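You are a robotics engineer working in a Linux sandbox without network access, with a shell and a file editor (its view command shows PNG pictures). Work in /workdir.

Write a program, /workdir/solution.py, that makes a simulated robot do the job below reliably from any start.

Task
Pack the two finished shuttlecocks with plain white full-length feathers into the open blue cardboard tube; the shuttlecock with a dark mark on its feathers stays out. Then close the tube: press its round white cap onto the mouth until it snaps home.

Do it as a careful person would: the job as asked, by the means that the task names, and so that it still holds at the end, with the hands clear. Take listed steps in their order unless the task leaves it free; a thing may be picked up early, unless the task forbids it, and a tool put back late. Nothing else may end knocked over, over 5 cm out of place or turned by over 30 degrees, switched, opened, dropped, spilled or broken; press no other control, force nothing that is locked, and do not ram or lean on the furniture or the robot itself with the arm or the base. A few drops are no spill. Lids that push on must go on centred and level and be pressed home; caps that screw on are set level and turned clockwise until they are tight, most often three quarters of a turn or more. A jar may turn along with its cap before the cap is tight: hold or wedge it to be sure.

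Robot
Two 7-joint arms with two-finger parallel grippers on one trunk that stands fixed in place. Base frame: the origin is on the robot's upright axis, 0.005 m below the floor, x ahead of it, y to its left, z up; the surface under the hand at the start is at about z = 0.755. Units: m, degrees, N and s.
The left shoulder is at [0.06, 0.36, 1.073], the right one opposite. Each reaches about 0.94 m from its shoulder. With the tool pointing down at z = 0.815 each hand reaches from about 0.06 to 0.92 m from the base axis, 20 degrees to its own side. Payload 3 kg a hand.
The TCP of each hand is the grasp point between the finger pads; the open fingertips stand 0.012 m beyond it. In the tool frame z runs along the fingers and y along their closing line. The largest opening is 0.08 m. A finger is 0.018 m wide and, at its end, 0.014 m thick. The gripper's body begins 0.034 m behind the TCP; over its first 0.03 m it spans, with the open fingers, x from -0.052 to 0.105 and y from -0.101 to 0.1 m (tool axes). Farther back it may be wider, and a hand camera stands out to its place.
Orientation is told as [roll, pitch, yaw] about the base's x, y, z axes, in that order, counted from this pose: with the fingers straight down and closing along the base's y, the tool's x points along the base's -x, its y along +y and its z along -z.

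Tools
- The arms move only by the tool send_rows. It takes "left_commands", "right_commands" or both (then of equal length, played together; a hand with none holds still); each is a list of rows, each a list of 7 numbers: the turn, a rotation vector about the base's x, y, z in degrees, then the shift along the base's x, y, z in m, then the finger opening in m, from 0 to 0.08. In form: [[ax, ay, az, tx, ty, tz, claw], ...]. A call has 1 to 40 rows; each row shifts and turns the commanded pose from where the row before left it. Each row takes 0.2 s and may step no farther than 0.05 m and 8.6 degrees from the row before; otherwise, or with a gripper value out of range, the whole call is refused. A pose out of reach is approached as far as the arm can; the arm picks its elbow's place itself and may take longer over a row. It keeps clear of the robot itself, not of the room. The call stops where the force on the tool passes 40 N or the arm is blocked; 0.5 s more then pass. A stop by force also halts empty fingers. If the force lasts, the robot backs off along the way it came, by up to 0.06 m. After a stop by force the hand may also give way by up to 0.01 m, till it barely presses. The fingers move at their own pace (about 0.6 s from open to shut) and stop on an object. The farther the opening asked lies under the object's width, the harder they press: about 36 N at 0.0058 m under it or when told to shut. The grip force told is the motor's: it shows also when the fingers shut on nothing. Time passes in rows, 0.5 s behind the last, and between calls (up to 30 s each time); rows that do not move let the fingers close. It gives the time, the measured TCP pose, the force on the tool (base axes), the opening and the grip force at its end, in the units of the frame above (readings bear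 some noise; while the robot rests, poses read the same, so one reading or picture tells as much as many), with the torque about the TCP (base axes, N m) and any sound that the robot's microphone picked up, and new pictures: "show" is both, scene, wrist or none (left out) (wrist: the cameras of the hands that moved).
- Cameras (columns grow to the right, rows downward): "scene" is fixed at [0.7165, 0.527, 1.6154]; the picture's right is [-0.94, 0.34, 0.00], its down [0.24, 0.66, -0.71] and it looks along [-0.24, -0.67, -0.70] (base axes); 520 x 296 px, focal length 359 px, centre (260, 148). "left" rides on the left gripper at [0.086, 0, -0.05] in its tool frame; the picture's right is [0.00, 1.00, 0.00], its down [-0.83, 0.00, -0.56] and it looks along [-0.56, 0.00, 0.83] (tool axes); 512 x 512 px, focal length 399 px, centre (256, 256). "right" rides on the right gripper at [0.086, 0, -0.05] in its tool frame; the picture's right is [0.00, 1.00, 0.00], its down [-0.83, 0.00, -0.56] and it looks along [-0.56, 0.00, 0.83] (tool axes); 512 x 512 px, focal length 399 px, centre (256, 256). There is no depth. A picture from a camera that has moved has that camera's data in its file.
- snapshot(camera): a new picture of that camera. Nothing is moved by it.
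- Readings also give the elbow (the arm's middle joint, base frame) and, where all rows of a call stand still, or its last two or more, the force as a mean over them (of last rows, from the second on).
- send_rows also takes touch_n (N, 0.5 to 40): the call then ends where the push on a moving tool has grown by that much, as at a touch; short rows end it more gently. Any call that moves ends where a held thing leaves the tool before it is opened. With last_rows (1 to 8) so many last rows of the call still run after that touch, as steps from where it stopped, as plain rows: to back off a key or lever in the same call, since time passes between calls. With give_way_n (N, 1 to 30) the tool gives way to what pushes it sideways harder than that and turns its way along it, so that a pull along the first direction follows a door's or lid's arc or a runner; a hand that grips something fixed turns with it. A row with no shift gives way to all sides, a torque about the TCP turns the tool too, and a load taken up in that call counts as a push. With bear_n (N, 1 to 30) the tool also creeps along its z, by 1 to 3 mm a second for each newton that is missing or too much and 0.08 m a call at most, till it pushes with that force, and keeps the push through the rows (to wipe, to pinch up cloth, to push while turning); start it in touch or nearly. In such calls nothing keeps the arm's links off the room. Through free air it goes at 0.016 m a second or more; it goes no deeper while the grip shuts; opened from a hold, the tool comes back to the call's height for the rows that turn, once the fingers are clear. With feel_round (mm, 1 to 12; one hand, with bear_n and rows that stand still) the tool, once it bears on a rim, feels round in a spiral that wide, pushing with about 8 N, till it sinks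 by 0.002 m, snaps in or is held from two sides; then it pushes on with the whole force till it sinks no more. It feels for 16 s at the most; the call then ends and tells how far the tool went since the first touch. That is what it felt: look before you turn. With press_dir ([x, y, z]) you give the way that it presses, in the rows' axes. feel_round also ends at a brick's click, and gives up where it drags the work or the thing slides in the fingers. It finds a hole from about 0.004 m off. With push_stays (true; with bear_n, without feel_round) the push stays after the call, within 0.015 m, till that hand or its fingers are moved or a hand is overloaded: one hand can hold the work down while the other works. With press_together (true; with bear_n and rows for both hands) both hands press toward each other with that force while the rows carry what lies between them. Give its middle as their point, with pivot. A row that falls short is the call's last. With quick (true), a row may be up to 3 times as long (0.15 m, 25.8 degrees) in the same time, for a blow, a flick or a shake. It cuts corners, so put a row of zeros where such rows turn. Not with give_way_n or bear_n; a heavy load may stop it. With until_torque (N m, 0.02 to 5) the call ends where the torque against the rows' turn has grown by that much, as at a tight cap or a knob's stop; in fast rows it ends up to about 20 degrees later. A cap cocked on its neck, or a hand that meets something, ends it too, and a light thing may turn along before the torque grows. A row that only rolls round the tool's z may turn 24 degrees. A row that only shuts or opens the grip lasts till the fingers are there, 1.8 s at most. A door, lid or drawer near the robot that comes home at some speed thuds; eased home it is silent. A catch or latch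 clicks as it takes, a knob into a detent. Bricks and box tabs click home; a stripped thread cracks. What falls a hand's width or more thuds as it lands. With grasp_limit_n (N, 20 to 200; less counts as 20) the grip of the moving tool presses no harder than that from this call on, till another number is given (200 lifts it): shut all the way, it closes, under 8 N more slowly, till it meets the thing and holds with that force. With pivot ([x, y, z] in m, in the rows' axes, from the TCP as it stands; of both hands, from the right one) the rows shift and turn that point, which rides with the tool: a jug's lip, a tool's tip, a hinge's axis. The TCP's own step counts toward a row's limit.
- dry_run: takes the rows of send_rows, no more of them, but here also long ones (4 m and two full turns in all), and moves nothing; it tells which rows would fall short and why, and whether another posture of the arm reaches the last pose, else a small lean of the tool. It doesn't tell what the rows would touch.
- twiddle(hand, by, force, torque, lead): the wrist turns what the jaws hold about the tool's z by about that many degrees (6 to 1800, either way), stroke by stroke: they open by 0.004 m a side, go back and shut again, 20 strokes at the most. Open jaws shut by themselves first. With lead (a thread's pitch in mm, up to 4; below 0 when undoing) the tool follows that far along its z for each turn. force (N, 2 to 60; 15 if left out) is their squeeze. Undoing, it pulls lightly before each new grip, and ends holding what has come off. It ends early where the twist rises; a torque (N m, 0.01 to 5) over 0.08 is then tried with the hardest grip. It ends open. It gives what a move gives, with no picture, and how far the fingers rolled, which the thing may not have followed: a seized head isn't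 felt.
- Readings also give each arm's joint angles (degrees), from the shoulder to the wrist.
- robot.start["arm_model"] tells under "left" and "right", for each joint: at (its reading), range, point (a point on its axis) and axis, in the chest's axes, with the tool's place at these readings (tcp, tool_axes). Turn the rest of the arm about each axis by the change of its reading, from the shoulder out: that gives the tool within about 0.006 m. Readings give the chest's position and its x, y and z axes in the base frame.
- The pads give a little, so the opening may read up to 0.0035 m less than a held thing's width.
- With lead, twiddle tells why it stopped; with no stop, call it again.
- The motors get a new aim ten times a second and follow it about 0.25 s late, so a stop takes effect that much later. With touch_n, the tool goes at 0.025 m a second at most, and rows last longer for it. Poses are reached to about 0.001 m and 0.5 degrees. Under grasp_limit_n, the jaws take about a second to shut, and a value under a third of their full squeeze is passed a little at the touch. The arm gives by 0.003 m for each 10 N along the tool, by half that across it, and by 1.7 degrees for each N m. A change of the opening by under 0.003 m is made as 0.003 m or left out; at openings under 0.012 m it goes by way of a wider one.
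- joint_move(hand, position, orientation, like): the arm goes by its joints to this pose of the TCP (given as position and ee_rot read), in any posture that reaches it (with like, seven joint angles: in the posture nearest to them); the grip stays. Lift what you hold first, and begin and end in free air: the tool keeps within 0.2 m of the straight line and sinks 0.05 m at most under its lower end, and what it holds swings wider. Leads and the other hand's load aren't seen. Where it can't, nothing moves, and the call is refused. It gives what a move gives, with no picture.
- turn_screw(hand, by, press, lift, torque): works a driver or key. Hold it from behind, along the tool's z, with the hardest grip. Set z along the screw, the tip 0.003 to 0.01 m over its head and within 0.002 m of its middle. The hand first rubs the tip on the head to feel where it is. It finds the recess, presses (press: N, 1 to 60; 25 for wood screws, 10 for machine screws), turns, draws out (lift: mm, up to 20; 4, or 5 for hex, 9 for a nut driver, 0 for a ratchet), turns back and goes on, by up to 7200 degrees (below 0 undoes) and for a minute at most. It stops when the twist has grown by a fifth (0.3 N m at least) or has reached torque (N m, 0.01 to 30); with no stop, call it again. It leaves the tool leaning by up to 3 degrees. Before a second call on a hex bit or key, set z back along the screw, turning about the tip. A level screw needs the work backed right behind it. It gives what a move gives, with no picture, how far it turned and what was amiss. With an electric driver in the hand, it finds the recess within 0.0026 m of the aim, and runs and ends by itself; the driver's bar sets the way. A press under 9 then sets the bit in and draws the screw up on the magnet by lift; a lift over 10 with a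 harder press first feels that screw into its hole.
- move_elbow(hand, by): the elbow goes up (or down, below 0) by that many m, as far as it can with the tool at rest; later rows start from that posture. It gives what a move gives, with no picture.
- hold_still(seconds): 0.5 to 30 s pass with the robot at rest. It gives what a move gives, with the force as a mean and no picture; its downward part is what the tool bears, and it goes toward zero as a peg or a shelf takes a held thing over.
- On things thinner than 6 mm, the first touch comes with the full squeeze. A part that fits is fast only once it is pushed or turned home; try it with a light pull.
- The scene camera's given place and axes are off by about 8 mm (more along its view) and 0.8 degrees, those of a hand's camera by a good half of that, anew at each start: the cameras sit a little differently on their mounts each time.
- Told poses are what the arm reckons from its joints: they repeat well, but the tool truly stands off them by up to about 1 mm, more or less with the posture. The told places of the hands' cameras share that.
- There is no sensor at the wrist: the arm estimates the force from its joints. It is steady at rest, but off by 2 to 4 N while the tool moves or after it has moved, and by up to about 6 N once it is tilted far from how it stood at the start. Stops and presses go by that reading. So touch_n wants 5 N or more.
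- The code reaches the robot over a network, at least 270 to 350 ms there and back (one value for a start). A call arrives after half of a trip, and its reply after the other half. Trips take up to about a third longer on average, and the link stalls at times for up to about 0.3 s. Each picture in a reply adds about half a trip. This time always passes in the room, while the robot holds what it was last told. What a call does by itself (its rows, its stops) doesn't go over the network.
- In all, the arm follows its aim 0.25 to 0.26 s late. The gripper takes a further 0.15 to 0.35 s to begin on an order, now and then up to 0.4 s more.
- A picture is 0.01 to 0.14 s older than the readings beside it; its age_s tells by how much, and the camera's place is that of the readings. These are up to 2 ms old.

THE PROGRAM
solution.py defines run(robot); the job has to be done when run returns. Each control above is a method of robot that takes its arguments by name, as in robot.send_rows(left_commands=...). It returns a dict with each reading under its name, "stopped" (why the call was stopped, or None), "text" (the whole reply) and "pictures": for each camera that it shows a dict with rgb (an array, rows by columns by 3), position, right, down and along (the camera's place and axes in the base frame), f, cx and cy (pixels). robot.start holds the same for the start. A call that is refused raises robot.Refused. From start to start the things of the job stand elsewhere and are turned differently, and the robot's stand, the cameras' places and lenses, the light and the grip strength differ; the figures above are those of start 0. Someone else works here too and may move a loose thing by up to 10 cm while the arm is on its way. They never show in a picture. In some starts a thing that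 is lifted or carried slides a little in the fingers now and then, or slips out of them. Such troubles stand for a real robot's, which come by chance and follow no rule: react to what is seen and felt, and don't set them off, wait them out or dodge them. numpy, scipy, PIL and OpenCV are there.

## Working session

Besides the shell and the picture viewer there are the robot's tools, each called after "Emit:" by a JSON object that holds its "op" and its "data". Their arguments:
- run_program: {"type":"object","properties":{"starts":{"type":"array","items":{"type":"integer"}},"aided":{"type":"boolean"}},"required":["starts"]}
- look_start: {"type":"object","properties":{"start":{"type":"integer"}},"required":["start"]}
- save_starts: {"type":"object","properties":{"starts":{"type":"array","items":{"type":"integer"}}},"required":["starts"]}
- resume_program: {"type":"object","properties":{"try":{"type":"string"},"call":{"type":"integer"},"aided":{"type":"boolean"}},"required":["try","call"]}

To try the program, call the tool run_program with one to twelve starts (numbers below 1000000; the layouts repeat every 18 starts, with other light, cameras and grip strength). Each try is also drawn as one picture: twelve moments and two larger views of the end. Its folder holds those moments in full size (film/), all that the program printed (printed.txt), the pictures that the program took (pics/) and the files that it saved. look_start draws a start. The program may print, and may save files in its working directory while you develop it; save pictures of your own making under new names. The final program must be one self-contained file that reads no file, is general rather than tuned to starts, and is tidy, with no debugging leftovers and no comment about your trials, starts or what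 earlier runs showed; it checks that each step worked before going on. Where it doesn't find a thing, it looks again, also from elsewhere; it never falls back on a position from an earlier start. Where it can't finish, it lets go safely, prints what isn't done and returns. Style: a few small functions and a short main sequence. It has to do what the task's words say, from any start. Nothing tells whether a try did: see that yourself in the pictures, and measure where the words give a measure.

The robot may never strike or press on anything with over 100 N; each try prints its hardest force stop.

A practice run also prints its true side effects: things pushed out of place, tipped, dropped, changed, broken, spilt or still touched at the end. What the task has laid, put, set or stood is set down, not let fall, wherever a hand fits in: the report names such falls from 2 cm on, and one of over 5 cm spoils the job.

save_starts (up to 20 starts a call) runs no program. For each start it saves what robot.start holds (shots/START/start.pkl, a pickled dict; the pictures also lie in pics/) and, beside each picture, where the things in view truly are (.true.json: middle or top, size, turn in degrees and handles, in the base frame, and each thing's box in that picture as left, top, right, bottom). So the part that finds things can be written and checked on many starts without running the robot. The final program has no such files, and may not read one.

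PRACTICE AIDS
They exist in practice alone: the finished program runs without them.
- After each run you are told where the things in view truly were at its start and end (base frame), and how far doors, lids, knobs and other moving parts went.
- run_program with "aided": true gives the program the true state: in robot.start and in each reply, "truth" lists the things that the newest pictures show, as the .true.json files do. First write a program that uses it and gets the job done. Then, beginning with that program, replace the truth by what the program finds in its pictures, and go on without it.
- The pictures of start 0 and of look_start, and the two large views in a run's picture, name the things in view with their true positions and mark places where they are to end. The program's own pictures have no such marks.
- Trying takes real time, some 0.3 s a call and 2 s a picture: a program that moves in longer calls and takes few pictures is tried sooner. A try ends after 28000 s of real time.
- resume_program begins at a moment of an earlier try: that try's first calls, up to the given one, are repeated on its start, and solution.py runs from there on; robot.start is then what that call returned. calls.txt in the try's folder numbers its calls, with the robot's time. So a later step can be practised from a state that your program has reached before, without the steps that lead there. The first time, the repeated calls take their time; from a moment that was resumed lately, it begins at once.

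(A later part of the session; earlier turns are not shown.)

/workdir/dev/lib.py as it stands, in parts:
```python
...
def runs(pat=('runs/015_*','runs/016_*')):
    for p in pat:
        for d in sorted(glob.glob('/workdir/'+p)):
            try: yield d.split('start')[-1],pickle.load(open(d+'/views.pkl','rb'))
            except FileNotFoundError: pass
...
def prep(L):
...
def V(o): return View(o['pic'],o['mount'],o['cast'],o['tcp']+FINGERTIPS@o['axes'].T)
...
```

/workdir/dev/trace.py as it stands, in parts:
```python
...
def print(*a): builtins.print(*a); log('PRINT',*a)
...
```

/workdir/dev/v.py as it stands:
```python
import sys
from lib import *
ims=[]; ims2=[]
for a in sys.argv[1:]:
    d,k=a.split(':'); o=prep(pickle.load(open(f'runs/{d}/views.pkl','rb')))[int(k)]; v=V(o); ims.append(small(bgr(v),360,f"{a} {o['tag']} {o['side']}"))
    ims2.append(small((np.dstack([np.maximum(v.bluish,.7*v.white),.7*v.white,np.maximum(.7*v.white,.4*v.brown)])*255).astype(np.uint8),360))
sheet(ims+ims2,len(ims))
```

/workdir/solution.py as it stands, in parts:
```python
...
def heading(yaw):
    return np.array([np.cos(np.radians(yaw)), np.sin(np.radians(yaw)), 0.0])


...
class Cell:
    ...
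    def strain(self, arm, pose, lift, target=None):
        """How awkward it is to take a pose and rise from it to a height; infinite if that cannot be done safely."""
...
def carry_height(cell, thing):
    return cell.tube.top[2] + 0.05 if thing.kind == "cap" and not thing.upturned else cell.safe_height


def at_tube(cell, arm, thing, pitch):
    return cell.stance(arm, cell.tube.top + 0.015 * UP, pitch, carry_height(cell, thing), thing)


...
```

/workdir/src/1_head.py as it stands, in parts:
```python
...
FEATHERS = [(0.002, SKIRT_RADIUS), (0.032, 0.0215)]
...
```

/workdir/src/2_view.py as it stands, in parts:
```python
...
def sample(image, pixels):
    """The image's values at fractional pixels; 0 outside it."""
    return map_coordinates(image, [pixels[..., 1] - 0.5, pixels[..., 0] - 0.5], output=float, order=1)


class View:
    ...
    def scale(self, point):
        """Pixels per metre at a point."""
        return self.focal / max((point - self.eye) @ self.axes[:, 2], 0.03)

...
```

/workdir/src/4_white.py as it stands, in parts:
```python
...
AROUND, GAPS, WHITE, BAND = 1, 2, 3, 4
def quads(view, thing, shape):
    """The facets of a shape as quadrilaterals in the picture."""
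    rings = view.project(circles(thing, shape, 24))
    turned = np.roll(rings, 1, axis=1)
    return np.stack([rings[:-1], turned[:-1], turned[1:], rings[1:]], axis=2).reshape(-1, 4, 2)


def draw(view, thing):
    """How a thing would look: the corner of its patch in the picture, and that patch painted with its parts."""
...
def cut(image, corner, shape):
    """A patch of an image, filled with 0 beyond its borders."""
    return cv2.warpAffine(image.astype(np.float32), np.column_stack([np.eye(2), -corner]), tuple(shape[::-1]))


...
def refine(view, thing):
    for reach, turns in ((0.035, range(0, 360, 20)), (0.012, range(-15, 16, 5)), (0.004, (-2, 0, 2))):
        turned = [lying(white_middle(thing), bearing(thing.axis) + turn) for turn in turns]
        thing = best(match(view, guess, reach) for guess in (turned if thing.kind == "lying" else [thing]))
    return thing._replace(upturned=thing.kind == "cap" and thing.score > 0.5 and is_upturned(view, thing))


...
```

```bash
cd /workdir && cat > dev/moved2.py <<'E'
import sys
from lib import *
D={}
for s,L in runs(sys.argv[1:]):
    for o in L[:2]:
        for q in o['truth']: D.setdefault((int(s)%18,q['name']),{}).setdefault(tuple(np.round(q['centre'][:2],2).tolist()),set()).add(s)
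for k in sorted(D):
    if len(D[k])>(2 if k[1]=='shuttlecock' else 1): print(k,D[k])
E
python3 dev/moved2.py 'runs/01[5-9]_*' 'runs/02[1245]_*' 'runs/04[23]_*'; python3 dev/v.py 045_start253:4 043_start253:16; cat > dev/why2.py <<'E'
import sys
from lib import *
d,k=sys.argv[1].split(':'); o=prep(pickle.load(open(f'runs/{d}/views.pkl','rb')))[int(k)]; v=view=V(o)
thing=m=refine(v,eval(sys.argv[2]))
pixels = quads(v, m, np.linspace(*FEATHERS, 6)).mean(axis=1); blurred = cv2.GaussianBlur(v.light, (0, 0), 0.0015 * v.scale(m.top) + 1)
light = sample(view.light, pixels)
corner, paint = draw(view, thing); band = cut(view.bluish, corner, paint.shape)[paint == BAND]
print(m,'vis',sample(view.free & ~view.blue, pixels).mean(),'rough',np.median(sample(np.abs(v.light / blurred - 1), pixels)) /( 0.005 + 2e-6 * v.scale(m.top)),'dark',np.mean((light < 0.5 * np.median(light)) & (sample(view.free & ~view.blue, pixels) == 1)),'band',band.mean(),band.size/paint.size)
E
python3 dev/why2.py 045_start253:4 "lying(np.array([.70,.04,.768]),-15)"
```

```text
Thing(kind='lying', top=array([0.71, 0.02, 0.77]), axis=array([ 0.62, -0.74,  0.27]), score=0.7215593457221985, upturned=False) vis 1.0 rough 4.314130032243356 dark 0.0 band 0.0 0.013347534445250182
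```

View /workdir/dev/m.png

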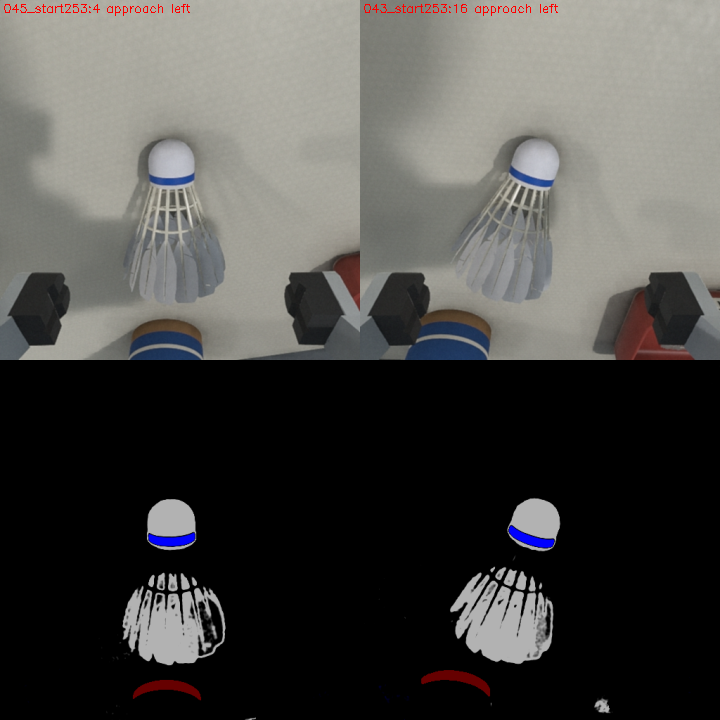

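```bash
cd /workdir && cat > dev/fake.py <<'E'

# ---- stale positions (not part of the program)
_fk={'s':0,'c':0}
def _off(cell):
    if 'rng' not in _fk: _fk['rng']=np.random.default_rng(int(np.asarray(cell.arms[0].robot.start['pictures']['scene']['rgb']).sum()))
    return _fk['rng'].uniform(.03,.1)*heading(_fk['rng'].uniform(0,360))
_ap=approach
def approach(cell,thing):
    if thing.kind not in _fk:
        _fk[thing.kind]=1; o=_off(cell); new=thing._replace(top=thing.top+o); cell.things=[new if t is thing else t for t in cell.things]; thing=new; print('FAKE',thing.kind,o[:2].round(2))
    return _ap(cell,thing)
_ct=carry_to_tube
def carry_to_tube(cell,arm,thing,p):
    if 't'+thing.kind not in _fk:
        _fk['t'+thing.kind]=1; real=cell.tube
        for _ in range(50):
            o=_off(cell); cell.tube=real._replace(top=real.top+o)
            if cell.strain(arm,at_tube(cell,arm,thing,p),carry_height(cell,thing),thing)<99: break
        print('FAKE tube',thing.kind,o[:2].round(2))
    return _ct(cell,arm,thing,p)
E
cat src/*.py dev/trace.py dev/fake.py > solution.py
```

```text
(no output)
```

Emit:
{"op": "run_program", "data": {"starts": [260,261,262,263,265,266,267,268,270,271], "aided": true}}

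```text
start 260: the program ran to its end; ended at 244 s after 115 calls; force stops 0; side effects: none; picture: runs/047_start260/film.png
truly, at the start (base frame, m): shuttlecock middle [0.537, 0.093, 0.785], turned -155.0 degrees; shuttlecock tube middle [0.774, 0.032, 0.857], turned -48.0 degrees; shuttlecock middle [0.63, 0.125, 0.785], turned 177.0 degrees
truly, at the end (base frame, m): shuttlecock tube middle [0.774, 0.032, 0.857], turned -48.0 degrees
FAKE standing [ 0.02 -0.08]
Setback: a thing is no longer where it was seen
FAKE tube standing [-0.01  0.04]
FAKE cap [-0.02  0.09]
FAKE tube cap [-0.02  0.08]
Done: the plain shuttlecocks are in the tube and the cap has snapped home.

start 261: the program ran to its end; ended at 212 s after 111 calls; force stops 0; side effects: none; picture: runs/047_start261/film.png
truly, at the start (base frame, m): shuttlecock middle [0.412, 0.118, 0.796], turned 152.0 degrees; shuttlecock tube middle [0.821, 0.02, 0.869], turned -93.0 degrees; shuttlecock middle [0.514, 0.205, 0.796], turned -21.0 degrees
truly, at the end (base frame, m): shuttlecock tube middle [0.821, 0.02, 0.869], turned -93.0 degrees
FAKE standing [-0.05 -0.02]
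FAKE tube standing [ 0.03 -0.04]
FAKE cap [-0.04  0.06]
FAKE tube cap [-0.02  0.07]
Done: the plain shuttlecocks are in the tube and the cap has snapped home.

start 262: the program ran to its end; ended at 216 s after 105 calls; force stops 0; side effects: none; picture: runs/047_start262/film.png
truly, at the start (base frame, m): shuttlecock middle [0.701, 0.312, 0.787], turned 29.0 degrees; shuttlecock tube middle [0.658, 0.115, 0.859], turned 115.0 degrees; shuttlecock middle [0.693, 0.218, 0.787], turned 95.0 degrees
truly, at the end (base frame, m): shuttlecock tube middle [0.659, 0.115, 0.859], turned 116.0 degrees
FAKE standing [-0.09 -0.03]
FAKE tube standing [-0.03  0.02]
FAKE cap [-0.01 -0.04]
FAKE tube cap [-0.08  0.02]
Done: the plain shuttlecocks are in the tube and the cap has snapped home.

start 263: the program ran to its end; ended at 203 s after 101 calls; force stops 0; side effects: none; picture: runs/047_start263/film.png
truly, at the start (base frame, m): shuttlecock middle [0.575, 0.201, 0.79], turned -56.0 degrees; shuttlecock tube middle [0.792, 0.061, 0.863], turned -125.0 degrees; shuttlecock middle [0.446, 0.012, 0.79], turned 171.0 degrees
truly, at the end (base frame, m): shuttlecock tube middle [0.792, 0.06, 0.863], turned -125.0 degrees
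FAKE standing [-0.04  0.01]
FAKE tube standing [-0.05 -0.06]
FAKE cap [-0.02  0.08]
FAKE tube cap [0.04 0.05]
Done: the plain shuttlecocks are in the tube and the cap has snapped home.

start 265: the program ran to its end; ended at 318 s after 143 calls; force stops 0; side effects: none; picture: runs/047_start265/film.png
truly, at the start (base frame, m): shuttlecock middle [0.489, 0.102, 0.788], turned -60.0 degrees; shuttlecock tube middle [0.606, 0.185, 0.861], turned 69.0 degrees; shuttlecock middle [0.477, 0.217, 0.788], turned 160.0 degrees
truly, at the end (base frame, m): shuttlecock tube middle [0.606, 0.185, 0.861], turned 69.0 degrees; tube cap middle [0.606, 0.185, 0.972], turned -109.0 degrees
FAKE standing [ 0.1  -0.02]
Setback: neither hand can take the next thing to the tube
FAKE tube standing [0.02 0.1 ]
FAKE cap [ 0.02 -0.04]
FAKE tube cap [0.04 0.01]
Setback: stopped in row 9 (left hand): the held thing left the tool; the commanded pose is now the measured one
Done: the plain shuttlecocks are in the tube and the cap has snapped home.

start 266: the program ran to its end; ended at 216 s after 112 calls; force stops 0; side effects: none; picture: runs/047_start266/film.png
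truly, at the start (base frame, m): shuttlecock middle [0.676, 0.133, 0.802], turned 141.0 degrees; shuttlecock tube middle [0.685, -0.02, 0.874], turned -164.0 degrees; shuttlecock middle [0.5, 0.101, 0.802], turned -84.0 degrees
truly, at the end (base frame, m): shuttlecock tube middle [0.685, -0.02, 0.874], turned -164.0 degrees
FAKE standing [0.08 0.01]
Setback: a thing is no longer where it was seen
FAKE tube standing [-0.06 -0.04]
FAKE cap [0.01 0.04]
FAKE tube cap [-0.02  0.07]
Done: the plain shuttlecocks are in the tube and the cap has snapped home.

start 267: the program ran to its end; ended at 217 s after 104 calls; force stops 0; side effects: none; picture: runs/047_start267/film.png
truly, at the start (base frame, m): shuttlecock middle [0.476, 0.322, 0.784], turned 48.0 degrees; shuttlecock tube middle [0.724, 0.039, 0.856], turned -17.0 degrees; shuttlecock middle [0.428, -0.041, 0.784], turned -55.0 degrees; stalk frame middle [0.673, -0.322, 0.76], turned 96.0 degrees
truly, at the end (base frame, m): shuttlecock tube middle [0.724, 0.039, 0.856], turned -17.0 degrees
FAKE standing [0.05 0.03]
FAKE tube standing [-0.    0.06]
FAKE cap [-0.05 -0.  ]
FAKE tube cap [-0.02 -0.03]
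Done: the plain shuttlecocks are in the tube and the cap has snapped home.

start 268: the program ran to its end; ended at 213 s after 105 calls; force stops 0; side effects: none; picture: runs/047_start268/film.png
truly, at the start (base frame, m): shuttlecock middle [0.75, -0.057, 0.799], turned -13.0 degrees; shuttlecock tube middle [0.84, 0.075, 0.872], turned 97.0 degrees; shuttlecock middle [0.472, 0.165, 0.799], turned 120.0 degrees
truly, at the end (base frame, m): shuttlecock tube middle [0.84, 0.075, 0.872], turned 97.0 degrees; feather middle [0.547, -0.451, 0.775], turned 170.0 degrees; feather middle [0.52, -0.438, 0.768], turned -128.0 degrees; feather middle [0.541, -0.485, 0.768], turned -146.0 degrees; feather middle [0.549, -0.433, 0.774], turned 152.0 degrees; feather middle [0.571, -0.453, 0.776], turned 179.0 degrees; feather middle [0.55, -0.46, 0.769], turned 121.0 degrees; feather middle [0.551, -0.485, 0.769], turned -151.0 degrees
FAKE standing [-0.03 -0.03]
FAKE tube standing [-0.02  0.09]
FAKE cap [-0.03  0.08]
FAKE tube cap [ 0.   -0.04]
Done: the plain shuttlecocks are in the tube and the cap has snapped home.

start 270: the program ran to its end; ended at 196 s after 100 calls; force stops 0; side effects: none; picture: runs/047_start270/film.png
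truly, at the start (base frame, m): shuttlecock middle [0.488, 0.162, 0.8], turned -38.0 degrees; shuttlecock tube middle [0.775, -0.131, 0.872], turned 76.0 degrees; shuttlecock middle [0.567, -0.033, 0.8], turned -56.0 degrees
truly, at the end (base frame, m): shuttlecock tube middle [0.776, -0.131, 0.872], turned 76.0 degrees; feather middle [0.537, -0.436, 0.768], turned -142.0 degrees
FAKE standing [-0.03  0.03]
FAKE tube standing [-0.01 -0.05]
FAKE cap [ 0.02 -0.05]
FAKE tube cap [ 0.03 -0.04]
Done: the plain shuttlecocks are in the tube and the cap has snapped home.

start 271: the program ran to its end; ended at 214 s after 110 calls; force stops 0; side effects: none; picture: runs/047_start271/film.png
truly, at the start (base frame, m): shuttlecock middle [0.463, 0.105, 0.797], turned 24.0 degrees; shuttlecock tube middle [0.857, -0.013, 0.87], turned -84.0 degrees; shuttlecock middle [0.772, -0.146, 0.797], turned 131.0 degrees
truly, at the end (base frame, m): shuttlecock tube middle [0.857, -0.013, 0.87], turned -84.0 degrees
FAKE standing [-0.07  0.03]
FAKE tube standing [-0.01  0.07]
FAKE cap [-0.01  0.03]
FAKE tube cap [-0.04 -0.  ]
Done: the plain shuttlecocks are in the tube and the cap has snapped home.
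```

```bash
cd /workdir; wc -l src/*.py; cat src/1_head.py src/2_view.py src/3_tube.py
```

```text
  109 src/1_head.py
  124 src/2_view.py
  101 src/3_tube.py
  144 src/4_white.py
  148 src/6_arm.py
  430 src/7_cell.py
 1056 total
"""Pack the plain shuttlecocks into the blue tube, then press the cap on until it snaps."""
from collections import namedtuple
from contextlib import suppress
from itertools import product

import cv2
import numpy as np
from scipy.ndimage import gaussian_filter, gaussian_filter1d, map_coordinates, maximum_filter
from scipy.optimize import least_squares
from scipy.spatial.transform import Rotation
from scipy.stats import siegelslopes

SHUTTLECOCKS = 2
MOST_SETBACKS = 10
ROUGH_BENCH_HEIGHT = 0.755

# Sizes of the things (m).
TUBE_RADIUS, TUBE_HEIGHT, COLLAR_HEIGHT = 0.0365, 0.23, 0.018
CAP_RADIUS, CAP_HEIGHT = 0.0397, 0.014
SKIRT_RADIUS, CORK_RADIUS, SHUTTLE_HEIGHT = 0.0325, 0.0135, 0.085
FEATHERS_MIDDLE, CORK_MIDDLE = 0.018, 0.067  # under the feathers' tips
TRAY_HEIGHT = 0.04
LYING_TILT = 74.5  # degrees between a fallen shuttlecock's axis and the vertical
LYING_HEIGHT = 0.0265  # of the middle of its feathers

# Shapes as stacks of circles: (depth under the top, radius).
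TUBE_SHAPE = [(0, TUBE_RADIUS), (TUBE_HEIGHT, TUBE_RADIUS)]
COLLAR_SHAPE = [(0, TUBE_RADIUS), (COLLAR_HEIGHT, TUBE_RADIUS)]
BAND_SHAPE = [(COLLAR_HEIGHT, 0.03665), (0.0295, 0.03665)]
CAP_SHAPE = [(0, CAP_RADIUS - 0.001), (0.001, CAP_RADIUS), (CAP_HEIGHT, CAP_RADIUS)]
CAP_FACE = [(0, CAP_RADIUS), (0, 0)]
CAP_HOLLOW = [(0, 0.037)]
CAP_MIDDLE = [(0, 0.7 * CAP_RADIUS), (0, 0)]
CAP_RIM = [(0, CAP_RADIUS - 0.0015), (0, CAP_RADIUS - 0.0065)]
FEATHERS = [(0.002, SKIRT_RADIUS), (0.032, 0.0215)]
CORK = [(0.06, 0), (0.06, CORK_RADIUS), (0.073, CORK_RADIUS), (0.083, 0.007)]
CORK_BAND = [(0.0635, CORK_RADIUS), (0.0675, CORK_RADIUS)]

# The hand in its tool frame (m).
OPEN = 0.08
FINGERTIPS = np.array([[0.008, -0.031, 0.012], [0.008, 0.031, 0.012]])
PAD_TIP_EDGES = np.array([[0.0075, -0.044, 0.0109], [0.0075, 0.044, 0.0109]])
PAD_INNER_CORNERS = np.array([[-0.0056, -0.04, 0.0122], [-0.0056, 0.04, 0.0122]])
HAND_BALLS = np.array(  # x, y, z, radius: fingers, palm, camera, flange
    [(0, side * y, z, r) for side in (-1, 1) for y, z, r in ((0.046, 0.001, 0.011), (0.055, -0.025, 0.014))]
    + [(0, y, z, 0.03) for y in np.linspace(-0.078, 0.078, 7) for z in (-0.058, -0.095)]
    + [(-0.035, 0, -0.063, 0.025), (0.095, 0, -0.069, 0.021), (0.055, 0, -0.085, 0.015)]
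    + [(-0.05, y, -0.133, 0.025) for y in (-0.05, 0.05)] + [(0, 0, z, 0.05) for z in (-0.14, -0.19, -0.25)])

# The arm (m): from the TCP to the wrist, its two links, and how near and far the wrist works from the shoulder.
WRIST_BACK, WRIST_ASIDE, UPPER_ARM, FOREARM = 0.207, 0.088, 0.327, 0.393
FOLDED, STRETCHED = 0.3, 0.712

# Where the left hand looks over the bench from, and where it waits: x, y, z, pitch, yaw. The right one mirrors them.
VANTAGES = [(0.5, 0.13, 1.22, 12, 0), (0.6, 0.33, 1.16, 5, -25), (0.47, 0.03, 1.13, 25, 0), (0.74, 0.3, 1.12, 0, -80),
            (0.68, 0.05, 1.12, 0, -20)]
WAITING = (0.42, 0.49, 1.2, -10, -50)
WORK_SPOTS = [(x, y) for x in (0.55, 0.63) for y in (-0.1, -0.04, 0.02, 0.08, 0.14, 0.2)]  # on the bench between the arms

UP = np.array([0.0, 0.0, 1.0])

Pose = namedtuple("Pose", "point pitch yaw")
Thing = namedtuple("Thing", "kind top axis score upturned", defaults=[False])


class Setback(Exception):
    """A step did not go as planned."""


# ---------------------------------------------------------------- geometry

def tool_axes(pitch, yaw, roll=0.0):
    """The tool's x, y and z as columns."""
    return Rotation.from_euler("xyz", [roll, pitch, yaw], degrees=True).as_matrix() * [-1, 1, -1]


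def heading(yaw):
    return np.array([np.cos(np.radians(yaw)), np.sin(np.radians(yaw)), 0.0])


def bearing(vector):
    return np.degrees(np.arctan2(vector[1], vector[0]))


def unit(vectors):
    return vectors / np.linalg.norm(vectors, axis=-1, keepdims=True)


def apart(first, second):
    """Distance between two points as seen from above."""
    return np.linalg.norm((first - second)[..., :2], axis=-1)


def at_height(pose, height):
    return pose._replace(point=np.append(pose.point[:2], height))


def backed(pose, by):
    """A pose drawn back along the fingers."""
    return pose._replace(point=pose.point - by * tool_axes(pose.pitch, pose.yaw)[:, 2])


def spokes(count, axis=UP):
    """Unit vectors spread evenly round an axis."""
    first = unit(np.cross(axis, np.eye(3)[np.argmin(np.abs(axis))]))
    angles = np.linspace(0, 2 * np.pi, count, endpoint=False)[:, None]
    return np.cos(angles) * first + np.sin(angles) * np.cross(axis, first)


# ---------------------------------------------------------------- cameras

def blobs(mask, least=30):
    """Pixels (column, row) of each connected patch, the largest first."""
    _, labels, stats, _ = cv2.connectedComponentsWithStats(mask.astype(np.uint8))
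    order = 1 + np.argsort(-stats[1:, cv2.CC_STAT_AREA])
    return [np.argwhere(labels == k)[:, ::-1] for k in order[:6] if stats[k, cv2.CC_STAT_AREA] >= least]


def opened(mask, size):
    return cv2.morphologyEx(mask.astype(np.uint8), cv2.MORPH_OPEN, np.ones((size, size))) > 0


def grown(mask, by):
    return cv2.distanceTransform((~mask).astype(np.uint8), cv2.DIST_L2, 5) <= by


def hull_mask(pixels, shape):
    return cv2.fillConvexPoly(np.zeros(shape, np.uint8), cv2.convexHull(pixels.reshape(-1, 2).astype(np.int32)), 1) > 0


def ramp(values, zero, one):
    return np.clip((values - zero) / (one - zero), 0, 1)


def sample(image, pixels):
    """The image's values at fractional pixels; 0 outside it."""
    return map_coordinates(image, [pixels[..., 1] - 0.5, pixels[..., 0] - 0.5], output=float, order=1)


class View:
    """One picture of a hand camera, with its colours judged against the cream bench.

    `mount` corrects the told camera by a shift in its own axes and a roll. `fingertips` are two points
    that bound the picture's lower corners, where the fingers show.
    """

    def __init__(self, picture, mount, bench_colour, fingertips):
        told = np.column_stack([picture["right"], picture["down"], picture["along"]])
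        self.eye = picture["position"] + told @ mount[:3]
        self.axes = told @ Rotation.from_rotvec([0, 0, mount[3]]).as_matrix()
        self.focal, self.centre = picture["f"], np.array([picture["cx"], picture["cy"]], float)
        self.rgb = np.asarray(picture["rgb"], np.float32)
        (left, top), (right, _) = np.maximum(self.project(fingertips), 0).astype(int)
        self.free = np.ones(self.rgb.shape[:2], bool)
        self.free[top:, :left] = self.free[top:, right:] = False

        colour = (cv2.GaussianBlur(self.rgb, (0, 0), 1.2) + 4) / (bench_colour + 4)
        red, green, blue = np.moveaxis(np.log(colour), 2, 0)
        cool, pink = blue - (red + green) / 2, red - green
        self.light = colour.mean(axis=2)
        self.blue = blue - red > 0.6
        self.red = pink > 0.55
        self.brown = (red - blue > 0.35) & (green - blue > 0.25 * (red - blue))
        self.tube = opened(grown(self.blue, 8), 37)
        self.bluish = ramp(cool, 0.16, 0.28) * ~self.tube
        self.wall = (cool > 0.095) & (cool < 0.25) & (pink < -0.04) & self.free
        self.bench = (np.abs(cool) < 0.04) & (np.abs(cool + pink) < 0.025) & self.free
        self.white = (ramp(cool + 0.9 * pink, 0.012, 0.028) * ramp(cool, 0.015, 0.03) * ramp(cool - pink, 0.17, 0.14)
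                      * ramp(pink, 0.03, 0.015) * (self.light > 0.4) * self.free * ~self.tube)

    def project(self, points):
        local = (points - self.eye) @ self.axes
        return self.centre + self.focal * local[..., :2] / np.maximum(local[..., 2:], 1e-3)

    def scale(self, point):
        """Pixels per metre at a point."""
        return self.focal / max((point - self.eye) @ self.axes[:, 2], 0.03)

    def on_level(self, pixels, height):
        """Where the rays through pixels come down to a height."""
        rays = np.insert(pixels - self.centre, 2, self.focal, axis=-1) @ self.axes.T
        return self.eye + rays * (height - self.eye[2]) / np.minimum(rays[..., 2:], -1)

    def within(self, pixels, margin=2):
        return np.all((pixels > margin) & (pixels < 2 * self.centre - margin), axis=-1)


def main_colour(picture):
    """The colour that fills most of the middle of a picture."""
    logs = np.log(cv2.blur(np.asarray(picture["rgb"], np.float32), (5, 5))[150:330, 130:380].reshape(-1, 3) + 4)
    light = logs.mean(axis=1, keepdims=True)
    return np.exp(np.median(logs - light, axis=0) + np.median(light)) - 4


def falling_edge(profile):
    """Fractional index of the steepest fall in a profile."""
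    fall = -np.diff(gaussian_filter1d(profile, 0.7))
    weight = np.maximum(fall - 0.4 * fall.max(), 1e-9) * (np.abs(np.arange(len(fall)) - fall.argmax()) <= 2)
    return 1 + weight @ np.arange(len(fall)) / weight.sum()


def pad_marks(half):
    """Innermost column and top row of the black finger pad in the right half of a picture."""
    dark = cv2.GaussianBlur(half, (0, 0), 1.5) < 0.6 * np.median(half[300:, :100])
    dark[:310] = dark[:, :90] = False
    for pad in blobs(opened(dark, 7), 3000):
        left, top, _, height = cv2.boundingRect(pad.astype(np.int32))
        if top > 310 and left > 90 and 80 < height < 130:
            column = min(falling_edge(half[top + k:top + k + 7, left - 6:left + 7].mean(0)) for k in range(20, 34, 3))
            row = falling_edge(half[top - 6:top + 7, left + 18:left + 38].mean(1))
            return left - 6 + column, top - 6 + row
    return None


def fit_mount(picture, tcp, axes):
    """The camera's error on its mount, from where the open pads show in its picture."""
    light = np.asarray(picture["rgb"], float).max(axis=2)
    middle = light.shape[1] // 2
    left, right = pad_marks(light[:, middle - 1::-1]), pad_marks(light[:, middle:])
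    if left is None or right is None:
        return None
    told = np.column_stack([picture["right"], picture["down"], picture["along"]])
    marks = (tcp + np.vstack([PAD_INNER_CORNERS, PAD_TIP_EDGES]) @ axes.T - picture["position"]) @ told
    seen = np.array([-left[0], right[0], left[1] - picture["cy"], right[1] - picture["cy"]]) / picture["f"]

    def misfit(mount):
        local = (marks - mount[:3]) @ Rotation.from_rotvec([0, 0, mount[3]]).as_matrix()
        return local[range(4), [0, 0, 1, 1]] / local[:, 2] - seen

    mount = least_squares(misfit, np.zeros(4)).x
    return mount if abs(mount[3]) < 0.02 and np.linalg.norm(mount[:3]) < 0.03 else None


# ---------------------------------------------------------------- outlines of round things

def best(things):
    return max(things, key=lambda thing: thing.score)


def circles(thing, shape, count):
    return np.array([thing.top - depth * thing.axis + radius * spokes(count, thing.axis) for depth, radius in shape])


def covered(view, thing, shape):
    """Mask of the pixels that a thing covers."""
    return hull_mask(view.project(circles(thing, shape, 36)), view.light.shape)


def outline(view, thing, shape):
    """Points spread along a thing's silhouette, and its outward normals in the picture."""
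    points = circles(thing, shape, 120).reshape(-1, 3)
    order = cv2.convexHull(view.project(points).astype(np.float32), returnPoints=False)[:, 0]
    hull = points[np.append(order, order[0])]
    run = np.append(0, np.cumsum(np.linalg.norm(np.diff(hull, axis=0), axis=1)))
    points = np.column_stack([np.interp(np.arange(160) / 160 * run[-1], run, values) for values in hull.T])
    tangents = view.project(np.roll(points, -1, 0)) - view.project(np.roll(points, 1, 0))
    return points, unit(tangents[:, ::-1] * [1, -1])


def find_edges(view, thing, shape, colour, reach):
    """The sharpest changes of colour near a silhouette; with a colour mask, only where that colour ends."""
    points, normals = outline(view, thing, shape)
    reach = max(2.0, reach * view.scale(thing.top))
    steps = np.arange(-reach - 4, reach + 4.1, 0.25)
    lines = view.project(points)[:, None] + normals[:, None] * steps[:, None]
    slopes = np.array([gaussian_filter(sample(view.rgb[..., k], lines), (1, 3), order=(0, 1)) for k in range(3)])
    change = (np.linalg.norm(slopes, axis=0) / 2 + np.abs(slopes[2] - slopes[0])) * (np.abs(steps) <= reach)
    if colour is not None:
        leaving = -15 * gaussian_filter1d(sample(colour, lines), 6, order=1)
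        change *= (np.abs(steps - steps[leaving.argmax(axis=1), None]) <= 3) & (leaving.max(axis=1)[:, None] > 0.6)
    edges = lines[np.arange(len(lines)), change.argmax(axis=1)]
    return points, normals, edges, (change.max(axis=1) > 0.5) & view.within(edges, 5)


def fit_outline(view, thing, parts, reaches, hidden=None):
    """Refine a thing's place and lean; its score is the share of its first part's outline that is borne out."""
    upright, stiffness = thing.axis, 200 if thing.kind == "tube" else 20
    for reach in reaches:
        found = [find_edges(view, thing, shape, colour, reach) for shape, colour in parts]
        points, normals, edges, clear = map(np.concatenate, zip(*found))
        if hidden is not None:
            clear &= sample(hidden, edges) + sample(hidden, view.project(points)) == 0
        if clear.sum() < 30:
            return thing._replace(score=0.0)
        slack = max(0.5, 0.1 * reach * view.scale(thing.top))

        def misfit(change):
            turn = np.append(change[3:], 0)
            moved = view.project(points + change[:3] + np.cross(turn, points - thing.top))
            lean = thing.axis + np.cross(turn, thing.axis) - upright
            return np.concatenate([np.arcsinh(np.sum((moved - edges) * normals, axis=1) / slack) * clear, stiffness * lean])

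        fit = least_squares(misfit, np.zeros(5), x_scale=[0.001] * 3 + [0.02] * 2, max_nfev=25)
        axis = unit(thing.axis + np.cross(np.append(fit.x[3:], 0), thing.axis))
        thing = Thing(thing.kind, thing.top + fit.x[:3], axis, np.mean(clear[:160] & (np.abs(fit.fun[:160]) < 1.3)))
    return thing


def fit_cap(view, top, reach=0.0, upturned=False):
    """The best fit of the cap's outline, tried from several places along the line of sight over the ground."""
    ahead = heading(bearing(top - view.eye))
    guesses = [Thing("cap", top + shift * ahead + rise * UP, UP, 0.0)
               for shift in np.arange(-reach, reach + 0.001, 0.004) for rise in (-0.0015, 0.0015)]
    parts = [(CAP_HOLLOW, None), (CAP_SHAPE, None)]
    return best(fit_outline(view, guess, model, (0.003, 0.002, 0.001, 0.0005))
                for guess in guesses for model in ([parts, parts[1:]] if upturned else [parts[1:]]))


def fit_tube(view, mouth, hidden=None):
    """The best fit of the tube's collar and the blue band under it, tried at `mouth` and at every brown patch."""
    parts = [(COLLAR_SHAPE, view.brown), (BAND_SHAPE, view.blue)]
    middles = [np.array(cv2.minEnclosingCircle(patch.astype(np.float32))[0]) for patch in blobs(view.brown, 1500)]
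    guesses = [mouth] + [view.on_level(middle, mouth[2] - 0.009) + 0.009 * UP for middle in middles]
    fits = [fit_outline(view, Thing("tube", guess, UP, 0.0), parts, (0.012, 0.004, 0.0015, 0.0007), hidden)
            for guess in guesses]
    return best(fit._replace(score=fit.score * (abs(fit.top[2] - mouth[2]) < 0.05)) for fit in fits)


def tube_foot(view, bench):
    """Roughly where the tube stands, from the lowest of its blue; None if it does not show."""
    patches = blobs(opened(view.blue, 7), 500)
    if not patches:
        return None
    spots = view.on_level(patches[0], bench + 0.025)
    nearest = spots[apart(spots, view.eye).argmin()]
    return nearest + TUBE_RADIUS * heading(bearing(nearest - view.eye)) - 0.025 * UP


def tube_has_moved(view, tube):
    blue = opened(view.blue, 15)
    stray = blue & ~grown(covered(view, tube, TUBE_SHAPE), 0.012 * view.scale(tube.top))
    return stray.sum() > max(300, 0.1 * blue.sum())
```

```bash
cd /workdir; cat src/4_white.py
```

```text
# ---------------------------------------------------------------- finding the cap and the shuttlecocks

AROUND, GAPS, WHITE, BAND = 1, 2, 3, 4


def quads(view, thing, shape):
    """The facets of a shape as quadrilaterals in the picture."""
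    rings = view.project(circles(thing, shape, 24))
    turned = np.roll(rings, 1, axis=1)
    return np.stack([rings[:-1], turned[:-1], turned[1:], rings[1:]], axis=2).reshape(-1, 4, 2)


def draw(view, thing):
    """How a thing would look: the corner of its patch in the picture, and that patch painted with its parts."""
    layers = [(WHITE, quads(view, thing, CAP_FACE))]
    if thing.kind != "cap":
        facing = spokes(24, thing.axis) @ unit(view.eye - thing.top) > 0.1
        layers = [(GAPS, quads(view, thing, CORK)), (WHITE, quads(view, thing, CORK[:2])),
                  (BAND, quads(view, thing, CORK_BAND)[facing]), (WHITE, quads(view, thing, FEATHERS))]
    pixels = np.concatenate([facets.reshape(-1, 2) for _, facets in layers]).clip(-200, 800).astype(np.float32)
    margin = int(0.007 * view.scale(thing.top)) + 2
    corner = np.floor(pixels.min(axis=0)).astype(int) - margin
    paint = np.zeros((np.ceil(pixels.max(axis=0)).astype(int) + margin - corner)[::-1], np.uint8)
    for part, facets in [(GAPS, [cv2.convexHull(pixels)[:, 0]])] + layers:
        for facet in facets:
            cv2.fillConvexPoly(paint, np.round((facet - corner - 0.5) * 16).astype(np.int32), part, shift=4)
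    paint[grown(paint > 0, margin) & (paint == 0)] = AROUND
    return corner, paint


def cut(image, corner, shape):
    """A patch of an image, filled with 0 beyond its borders."""
    return cv2.warpAffine(image.astype(np.float32), np.column_stack([np.eye(2), -corner]), tuple(shape[::-1]))


def match(view, thing, reach):
    """Slide a thing over the bench to where the picture looks most like it."""
    corner, paint = draw(view, thing)
    span = int(reach * view.scale(thing.top)) + 1

    def share(image, part):
        weights = (paint == part) / max(np.sum(paint == part), 0.005 * paint.size)
        window = cut(image, corner - span, np.add(paint.shape, 2 * span))
        return cv2.matchTemplate(window, weights.astype(np.float32), cv2.TM_CCORR)

    plain = view.free - view.white
    scores = share(view.white, WHITE) + share(plain, AROUND) - 0.5 * share(view.free, AROUND) - 0.5
    scores += 0.3 * share(view.bluish, BAND) - 0.3 * (thing.kind != "cap") * (share(view.white, GAPS) - 0.4)
    _, score, _, shift = cv2.minMaxLoc(scores)
    waist = thing.top - 0.055 * thing.axis * (thing.kind != "cap")
    return thing._replace(top=thing.top + view.on_level(view.project(waist) + shift - span, waist[2]) - waist, score=score)


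def is_wanted(view, thing):
    """Is a match the smooth round cap, or a finished shuttlecock with no dark mark on its feathers?"""
    pixels = quads(view, thing, np.linspace(*(CAP_MIDDLE if thing.kind == "cap" else FEATHERS), 6)).mean(axis=1)
    if thing.score < 0.55 or sample(view.free & ~view.blue, pixels).mean() < 0.85:
        return False
    blurred = cv2.GaussianBlur(view.light, (0, 0), 0.0015 * view.scale(thing.top) + 1)
    roughness = np.median(sample(np.abs(view.light / blurred - 1), pixels)) / (0.005 + 2e-6 * view.scale(thing.top))
    if thing.kind == "cap":
        return thing.score + 0.5 * fit_cap(view, thing.top, 0, thing.upturned).score - 0.15 * roughness > 0.85
    light = sample(view.light, pixels)
    marked = np.mean((light < 0.5 * np.median(light)) & (sample(view.free & ~view.blue, pixels) == 1)) > 0.035
    corner, paint = draw(view, thing)
    band = cut(view.bluish, corner, paint.shape)[paint == BAND]
    band_hidden = band.size < (max(100, 0.008 * paint.size) if thing.kind == "standing" else 0.004 * paint.size)
    return roughness > 1 and not marked and (band.sum() > 0.2 * band.size or band_hidden and thing.score > 0.65)


def is_upturned(view, cap):
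    """A cap that lies hollow side up is darker just inside its rim."""
    rim, inside = sample(view.rgb.mean(axis=2), view.project(circles(fit_cap(view, cap.top), CAP_RIM, 36)))
    return np.mean(inside < 0.88 * rim) > 0.4


def white_middle(thing):
    return thing.top - (thing.kind != "cap") * FEATHERS_MIDDLE * thing.axis


def lying(middle, yaw):
    """A shuttlecock on its side, given by the middle of its feathers and the way they point."""
    axis = -tool_axes(LYING_TILT, yaw)[:, 2]
    return Thing("lying", middle + FEATHERS_MIDDLE * axis, axis, 0.0)


def guesses_at(view, pixel, bench):
    """The cap, a standing and a lying shuttlecock that would each show as a white patch round a pixel."""
    feathers = view.on_level(pixel, bench + SHUTTLE_HEIGHT - FEATHERS_MIDDLE)
    return [Thing("cap", view.on_level(pixel, bench + CAP_HEIGHT), UP, 0.0),
            Thing("standing", feathers + FEATHERS_MIDDLE * UP, UP, 0.0), lying(view.on_level(pixel, bench + LYING_HEIGHT), 0)]


def refine(view, thing):
    for reach, turns in ((0.035, range(0, 360, 20)), (0.012, range(-15, 16, 5)), (0.004, (-2, 0, 2))):
        turned = [lying(white_middle(thing), bearing(thing.axis) + turn) for turn in turns]
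        thing = best(match(view, guess, reach) for guess in (turned if thing.kind == "lying" else [thing]))
    return thing._replace(upturned=thing.kind == "cap" and thing.score > 0.5 and is_upturned(view, thing))


def bench_grid(height, step):
    return np.stack(np.meshgrid(np.arange(0.25, 1.0, step), np.arange(-0.7, 0.7, step), [height]), axis=-1)[:, :, 0]


def find_things(view, bench, expected=()):
    """The cap and the plain shuttlecocks in a view, sought where expected and at white patches of their size."""
    pixels = view.project(bench_grid(bench + 0.04, 0.004))
    white = sample(view.white, pixels)
    spots = gaussian_filter(white, 4) - gaussian_filter(white, 14)
    seeds = pixels[(spots == maximum_filter(spots, 17)) & (spots > 0.2)]
    top = hull_mask(np.vstack(blobs(opened(view.bench, 7), 2000) or [[0, 0]]), view.light.shape)
    found = [refine(view, guess) for seed in seeds for guess in guesses_at(view, seed, bench)]
    found = [thing for thing in found if sample(top, view.project(np.array([[*white_middle(thing)[:2], bench]]))).all()]
    kept = []
    for thing in sorted(found + [refine(view, thing) for thing in expected], key=lambda thing: -thing.score):
        others = [view.on_level(view.project(white_middle(other)), white_middle(thing)[2]) for other in kept]
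        if all(apart(white_middle(thing), other) > 0.04 for other in others) and is_wanted(view, thing):
            kept.append(thing)
    return kept


def distinct(things):
    """One of each group of findings that show the same thing, the best first."""
    kept = []
    for thing in sorted(things, key=lambda thing: -thing.score):
        if all(np.linalg.norm(thing.top - other.top) > 0.05 for other in kept):
            kept.append(thing)
    return kept


def find_fixtures(views, bench):
    """The red tray and the wall behind the bench as upright columns: x, y, top, radius."""
    grid = bench_grid(bench, 0.01).reshape(-1, 3)
    tray = edge = np.zeros(len(grid), bool)
    for view in views:
        tray = tray | (sample(opened(view.red, 3), view.project(grid + TRAY_HEIGHT / 2 * UP)) > 0.9)
        edge = edge | (sample(view.bench, view.project(grid)) * sample(view.wall, view.project(grid + [0.02, 0, 0])) > 0.9)
    columns = [(x, y, bench + TRAY_HEIGHT, 0.005) for x, y, _ in grid[tray]]
    if edge.sum() > 20:
        slope, offset = siegelslopes(grid[edge, 0], grid[edge, 1])
        columns.append((*([offset + 0.03, 0] + 50 * unit(np.array([1, -slope]))), 3.0, 50.0))
    return columns
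```

```bash
cd /workdir; cat src/6_arm.py
```

```text
# ---------------------------------------------------------------- the arms

class Arm:
    """One arm with its gripper and camera."""

    def __init__(self, robot, side):
        self.robot, self.side, self.reply = robot, side, robot.start
        self.shoulder = np.add(robot.start["chest position"], robot.start["arm_model"][side]["point"][0])
        self.claw, self.widest = OPEN, self.width
        self.gripped_at = None
        self.heard_snap = False
        self.bench_colour = None
        self.mounts = []
        self.calibrate(robot.start["pictures"][side])

    @property
    def tcp(self):
        return np.array(self.reply[self.side + "_position"])

    @property
    def pose(self):
        return Pose(self.tcp, *self.reply[self.side + "_ee_rot"][1:])

    @property
    def axes(self):
        roll, pitch, yaw = self.reply[self.side + "_ee_rot"]
        return tool_axes(pitch, yaw, roll)

    @property
    def width(self):
        return self.reply[self.side + "_width"]

    @property
    def holding(self):
        return self.width > self.claw + 0.005

    @property
    def wide_open(self):
        return self.claw == OPEN and self.width > self.widest - 0.00005

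    def on_own_side(self, x, y, z, pitch, yaw):
        side = np.sign(self.shoulder[1])
        return Pose(np.array([x, side * y, z]), pitch, side * yaw)

    def calibrate(self, picture):
        """Every picture that shows the open pads well adds to the camera's calibration."""
        mount = fit_mount(picture, self.tcp, self.axes) if self.wide_open else None
        if mount is not None:
            self.mounts.append(mount)

    def look(self):
        """A new view. The first one has to be aimed at the bench, which gives the camera's colour cast."""
        picture = self.robot.snapshot(camera=self.side)["pictures"][self.side]
        self.calibrate(picture)
        if self.bench_colour is None:
            self.bench_colour = main_colour(picture)
        mount = np.median(self.mounts or [np.zeros(4)], axis=0)
        return View(picture, mount, self.bench_colour, self.tcp + FINGERTIPS @ self.axes.T)

    def rows(self, poses, step, swing=7.5):
        """Rows that lead through the poses in straight lines."""
        rows, last, axes = [], self.pose, self.axes
        for pose in poses:
            angles, shift = np.subtract(pose[1:], last[1:]), pose.point - last.point
            count = int(max(np.linalg.norm(angles) / swing, np.linalg.norm(shift) / step)) + 1
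            for part in np.arange(1, count + 1) / count:
                goal = tool_axes(*(last[1:] + part * angles))
                turn, axes = Rotation.from_matrix(goal @ axes.T).as_rotvec(degrees=True), goal
                rows.append([*turn.tolist(), *(shift / count).tolist(), self.claw])
            last = pose
        return rows

    def send(self, rows, **options):
        """Play rows; tells why they stopped early, or None."""
        for first in range(0, len(rows), 40):
            self.reply = self.robot.send_rows(**{self.side + "_commands": rows[first:first + 40]}, **options)
            self.heard_snap |= any("snap" in line for line in self.reply["text"].splitlines() if "heard" in line)
            if self.reply["stopped"]:
                return self.reply["stopped"]
        return None

    def stay(self, count, **options):
        return self.send([[0, 0, 0, 0, 0, 0, self.claw]] * count, **options)

    def shift(self, by, step=0.04, **options):
        """Shift the hand without turning it; tells why it stopped early, or None."""
        count = int(np.linalg.norm(by) / step) + 1
        return self.send([[0, 0, 0, *(by / count).tolist(), self.claw]] * count, **options)

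    def nudge(self, by):
        """A tiny shift, made by a detour since the joints stick and jump over short ways."""
        detour = np.array([0.003, 0.003, 0.004])
        self.send([[0, 0, 0, *shift.tolist(), self.claw] for shift in (by + detour, 0 * by, -detour / 2, -detour / 2)])

    def move(self, *poses, step=0.04):
        """Go through the poses; anything that keeps the hand from the last one is a setback."""
        stopped = self.send(self.rows(poses, step))
        if stopped or np.linalg.norm(self.tcp - poses[-1].point) > 0.005:
            raise Setback(stopped or f"the {self.side} hand fell short")

    def travel(self, pose, height):
        """Go to a pose by way of a safe height."""
        self.move(*[at_height(end, height) for end in (self.pose, pose) if end.point[2] < height - 0.002], pose)

    def can_follow(self, *poses):
        report = self.robot.dry_run(**{self.side + "_commands": self.rows(poses, 0.3, 30)})
        return f"{self.side} hand would fall short" not in report

    def set_claw(self, opening):
        self.claw = opening
        self.stay(6, grasp_limit_n=20)

    def open_wide(self):
        """The fingers often stop a little short of their widest, which the cap needs: stroke them until they get there."""
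        self.set_claw(OPEN)
        for _ in range(12):
            if self.wide_open:
                break
            self.set_claw(0.013)
            self.set_claw(OPEN)

    def grip(self, width):
        """Close gently on a thing of about this width."""
        self.set_claw(width - 0.02)
        self.gripped_at = self.pose
        if abs(self.width - width) > 0.005:
            self.set_claw(OPEN)
            raise Setback("the fingers did not close on the middle of the thing")

    def wrist(self, pose):
        along = tool_axes(pose.pitch, pose.yaw)[:, 2]
        flange = pose.point - WRIST_BACK * along
        inward = self.shoulder - flange
        return flange + WRIST_ASIDE * unit(inward - along * (inward @ along))

    def stretch(self, pose):
        return np.linalg.norm(self.wrist(pose) - self.shoulder)

    def balls(self, pose):
        """Middles and radii of balls that cover the hand and the forearm, with the elbow up."""
        wrist = self.wrist(pose)
        span, inward = np.linalg.norm(self.shoulder - wrist), unit(self.shoulder - wrist)
        bend = np.arccos(np.clip((FOREARM ** 2 + span ** 2 - UPPER_ARM ** 2) / (2 * FOREARM * span), -1, 1))
        forearm = np.cos(bend) * inward + np.sin(bend) * unit(UP - inward * inward[2])
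        hand = pose.point + HAND_BALLS[:, :3] @ tool_axes(pose.pitch, pose.yaw).T
        return np.vstack([hand, wrist + np.outer([0, 0.07, 0.14], forearm)]), np.append(HAND_BALLS[:, 3], [0.08] * 3)
```

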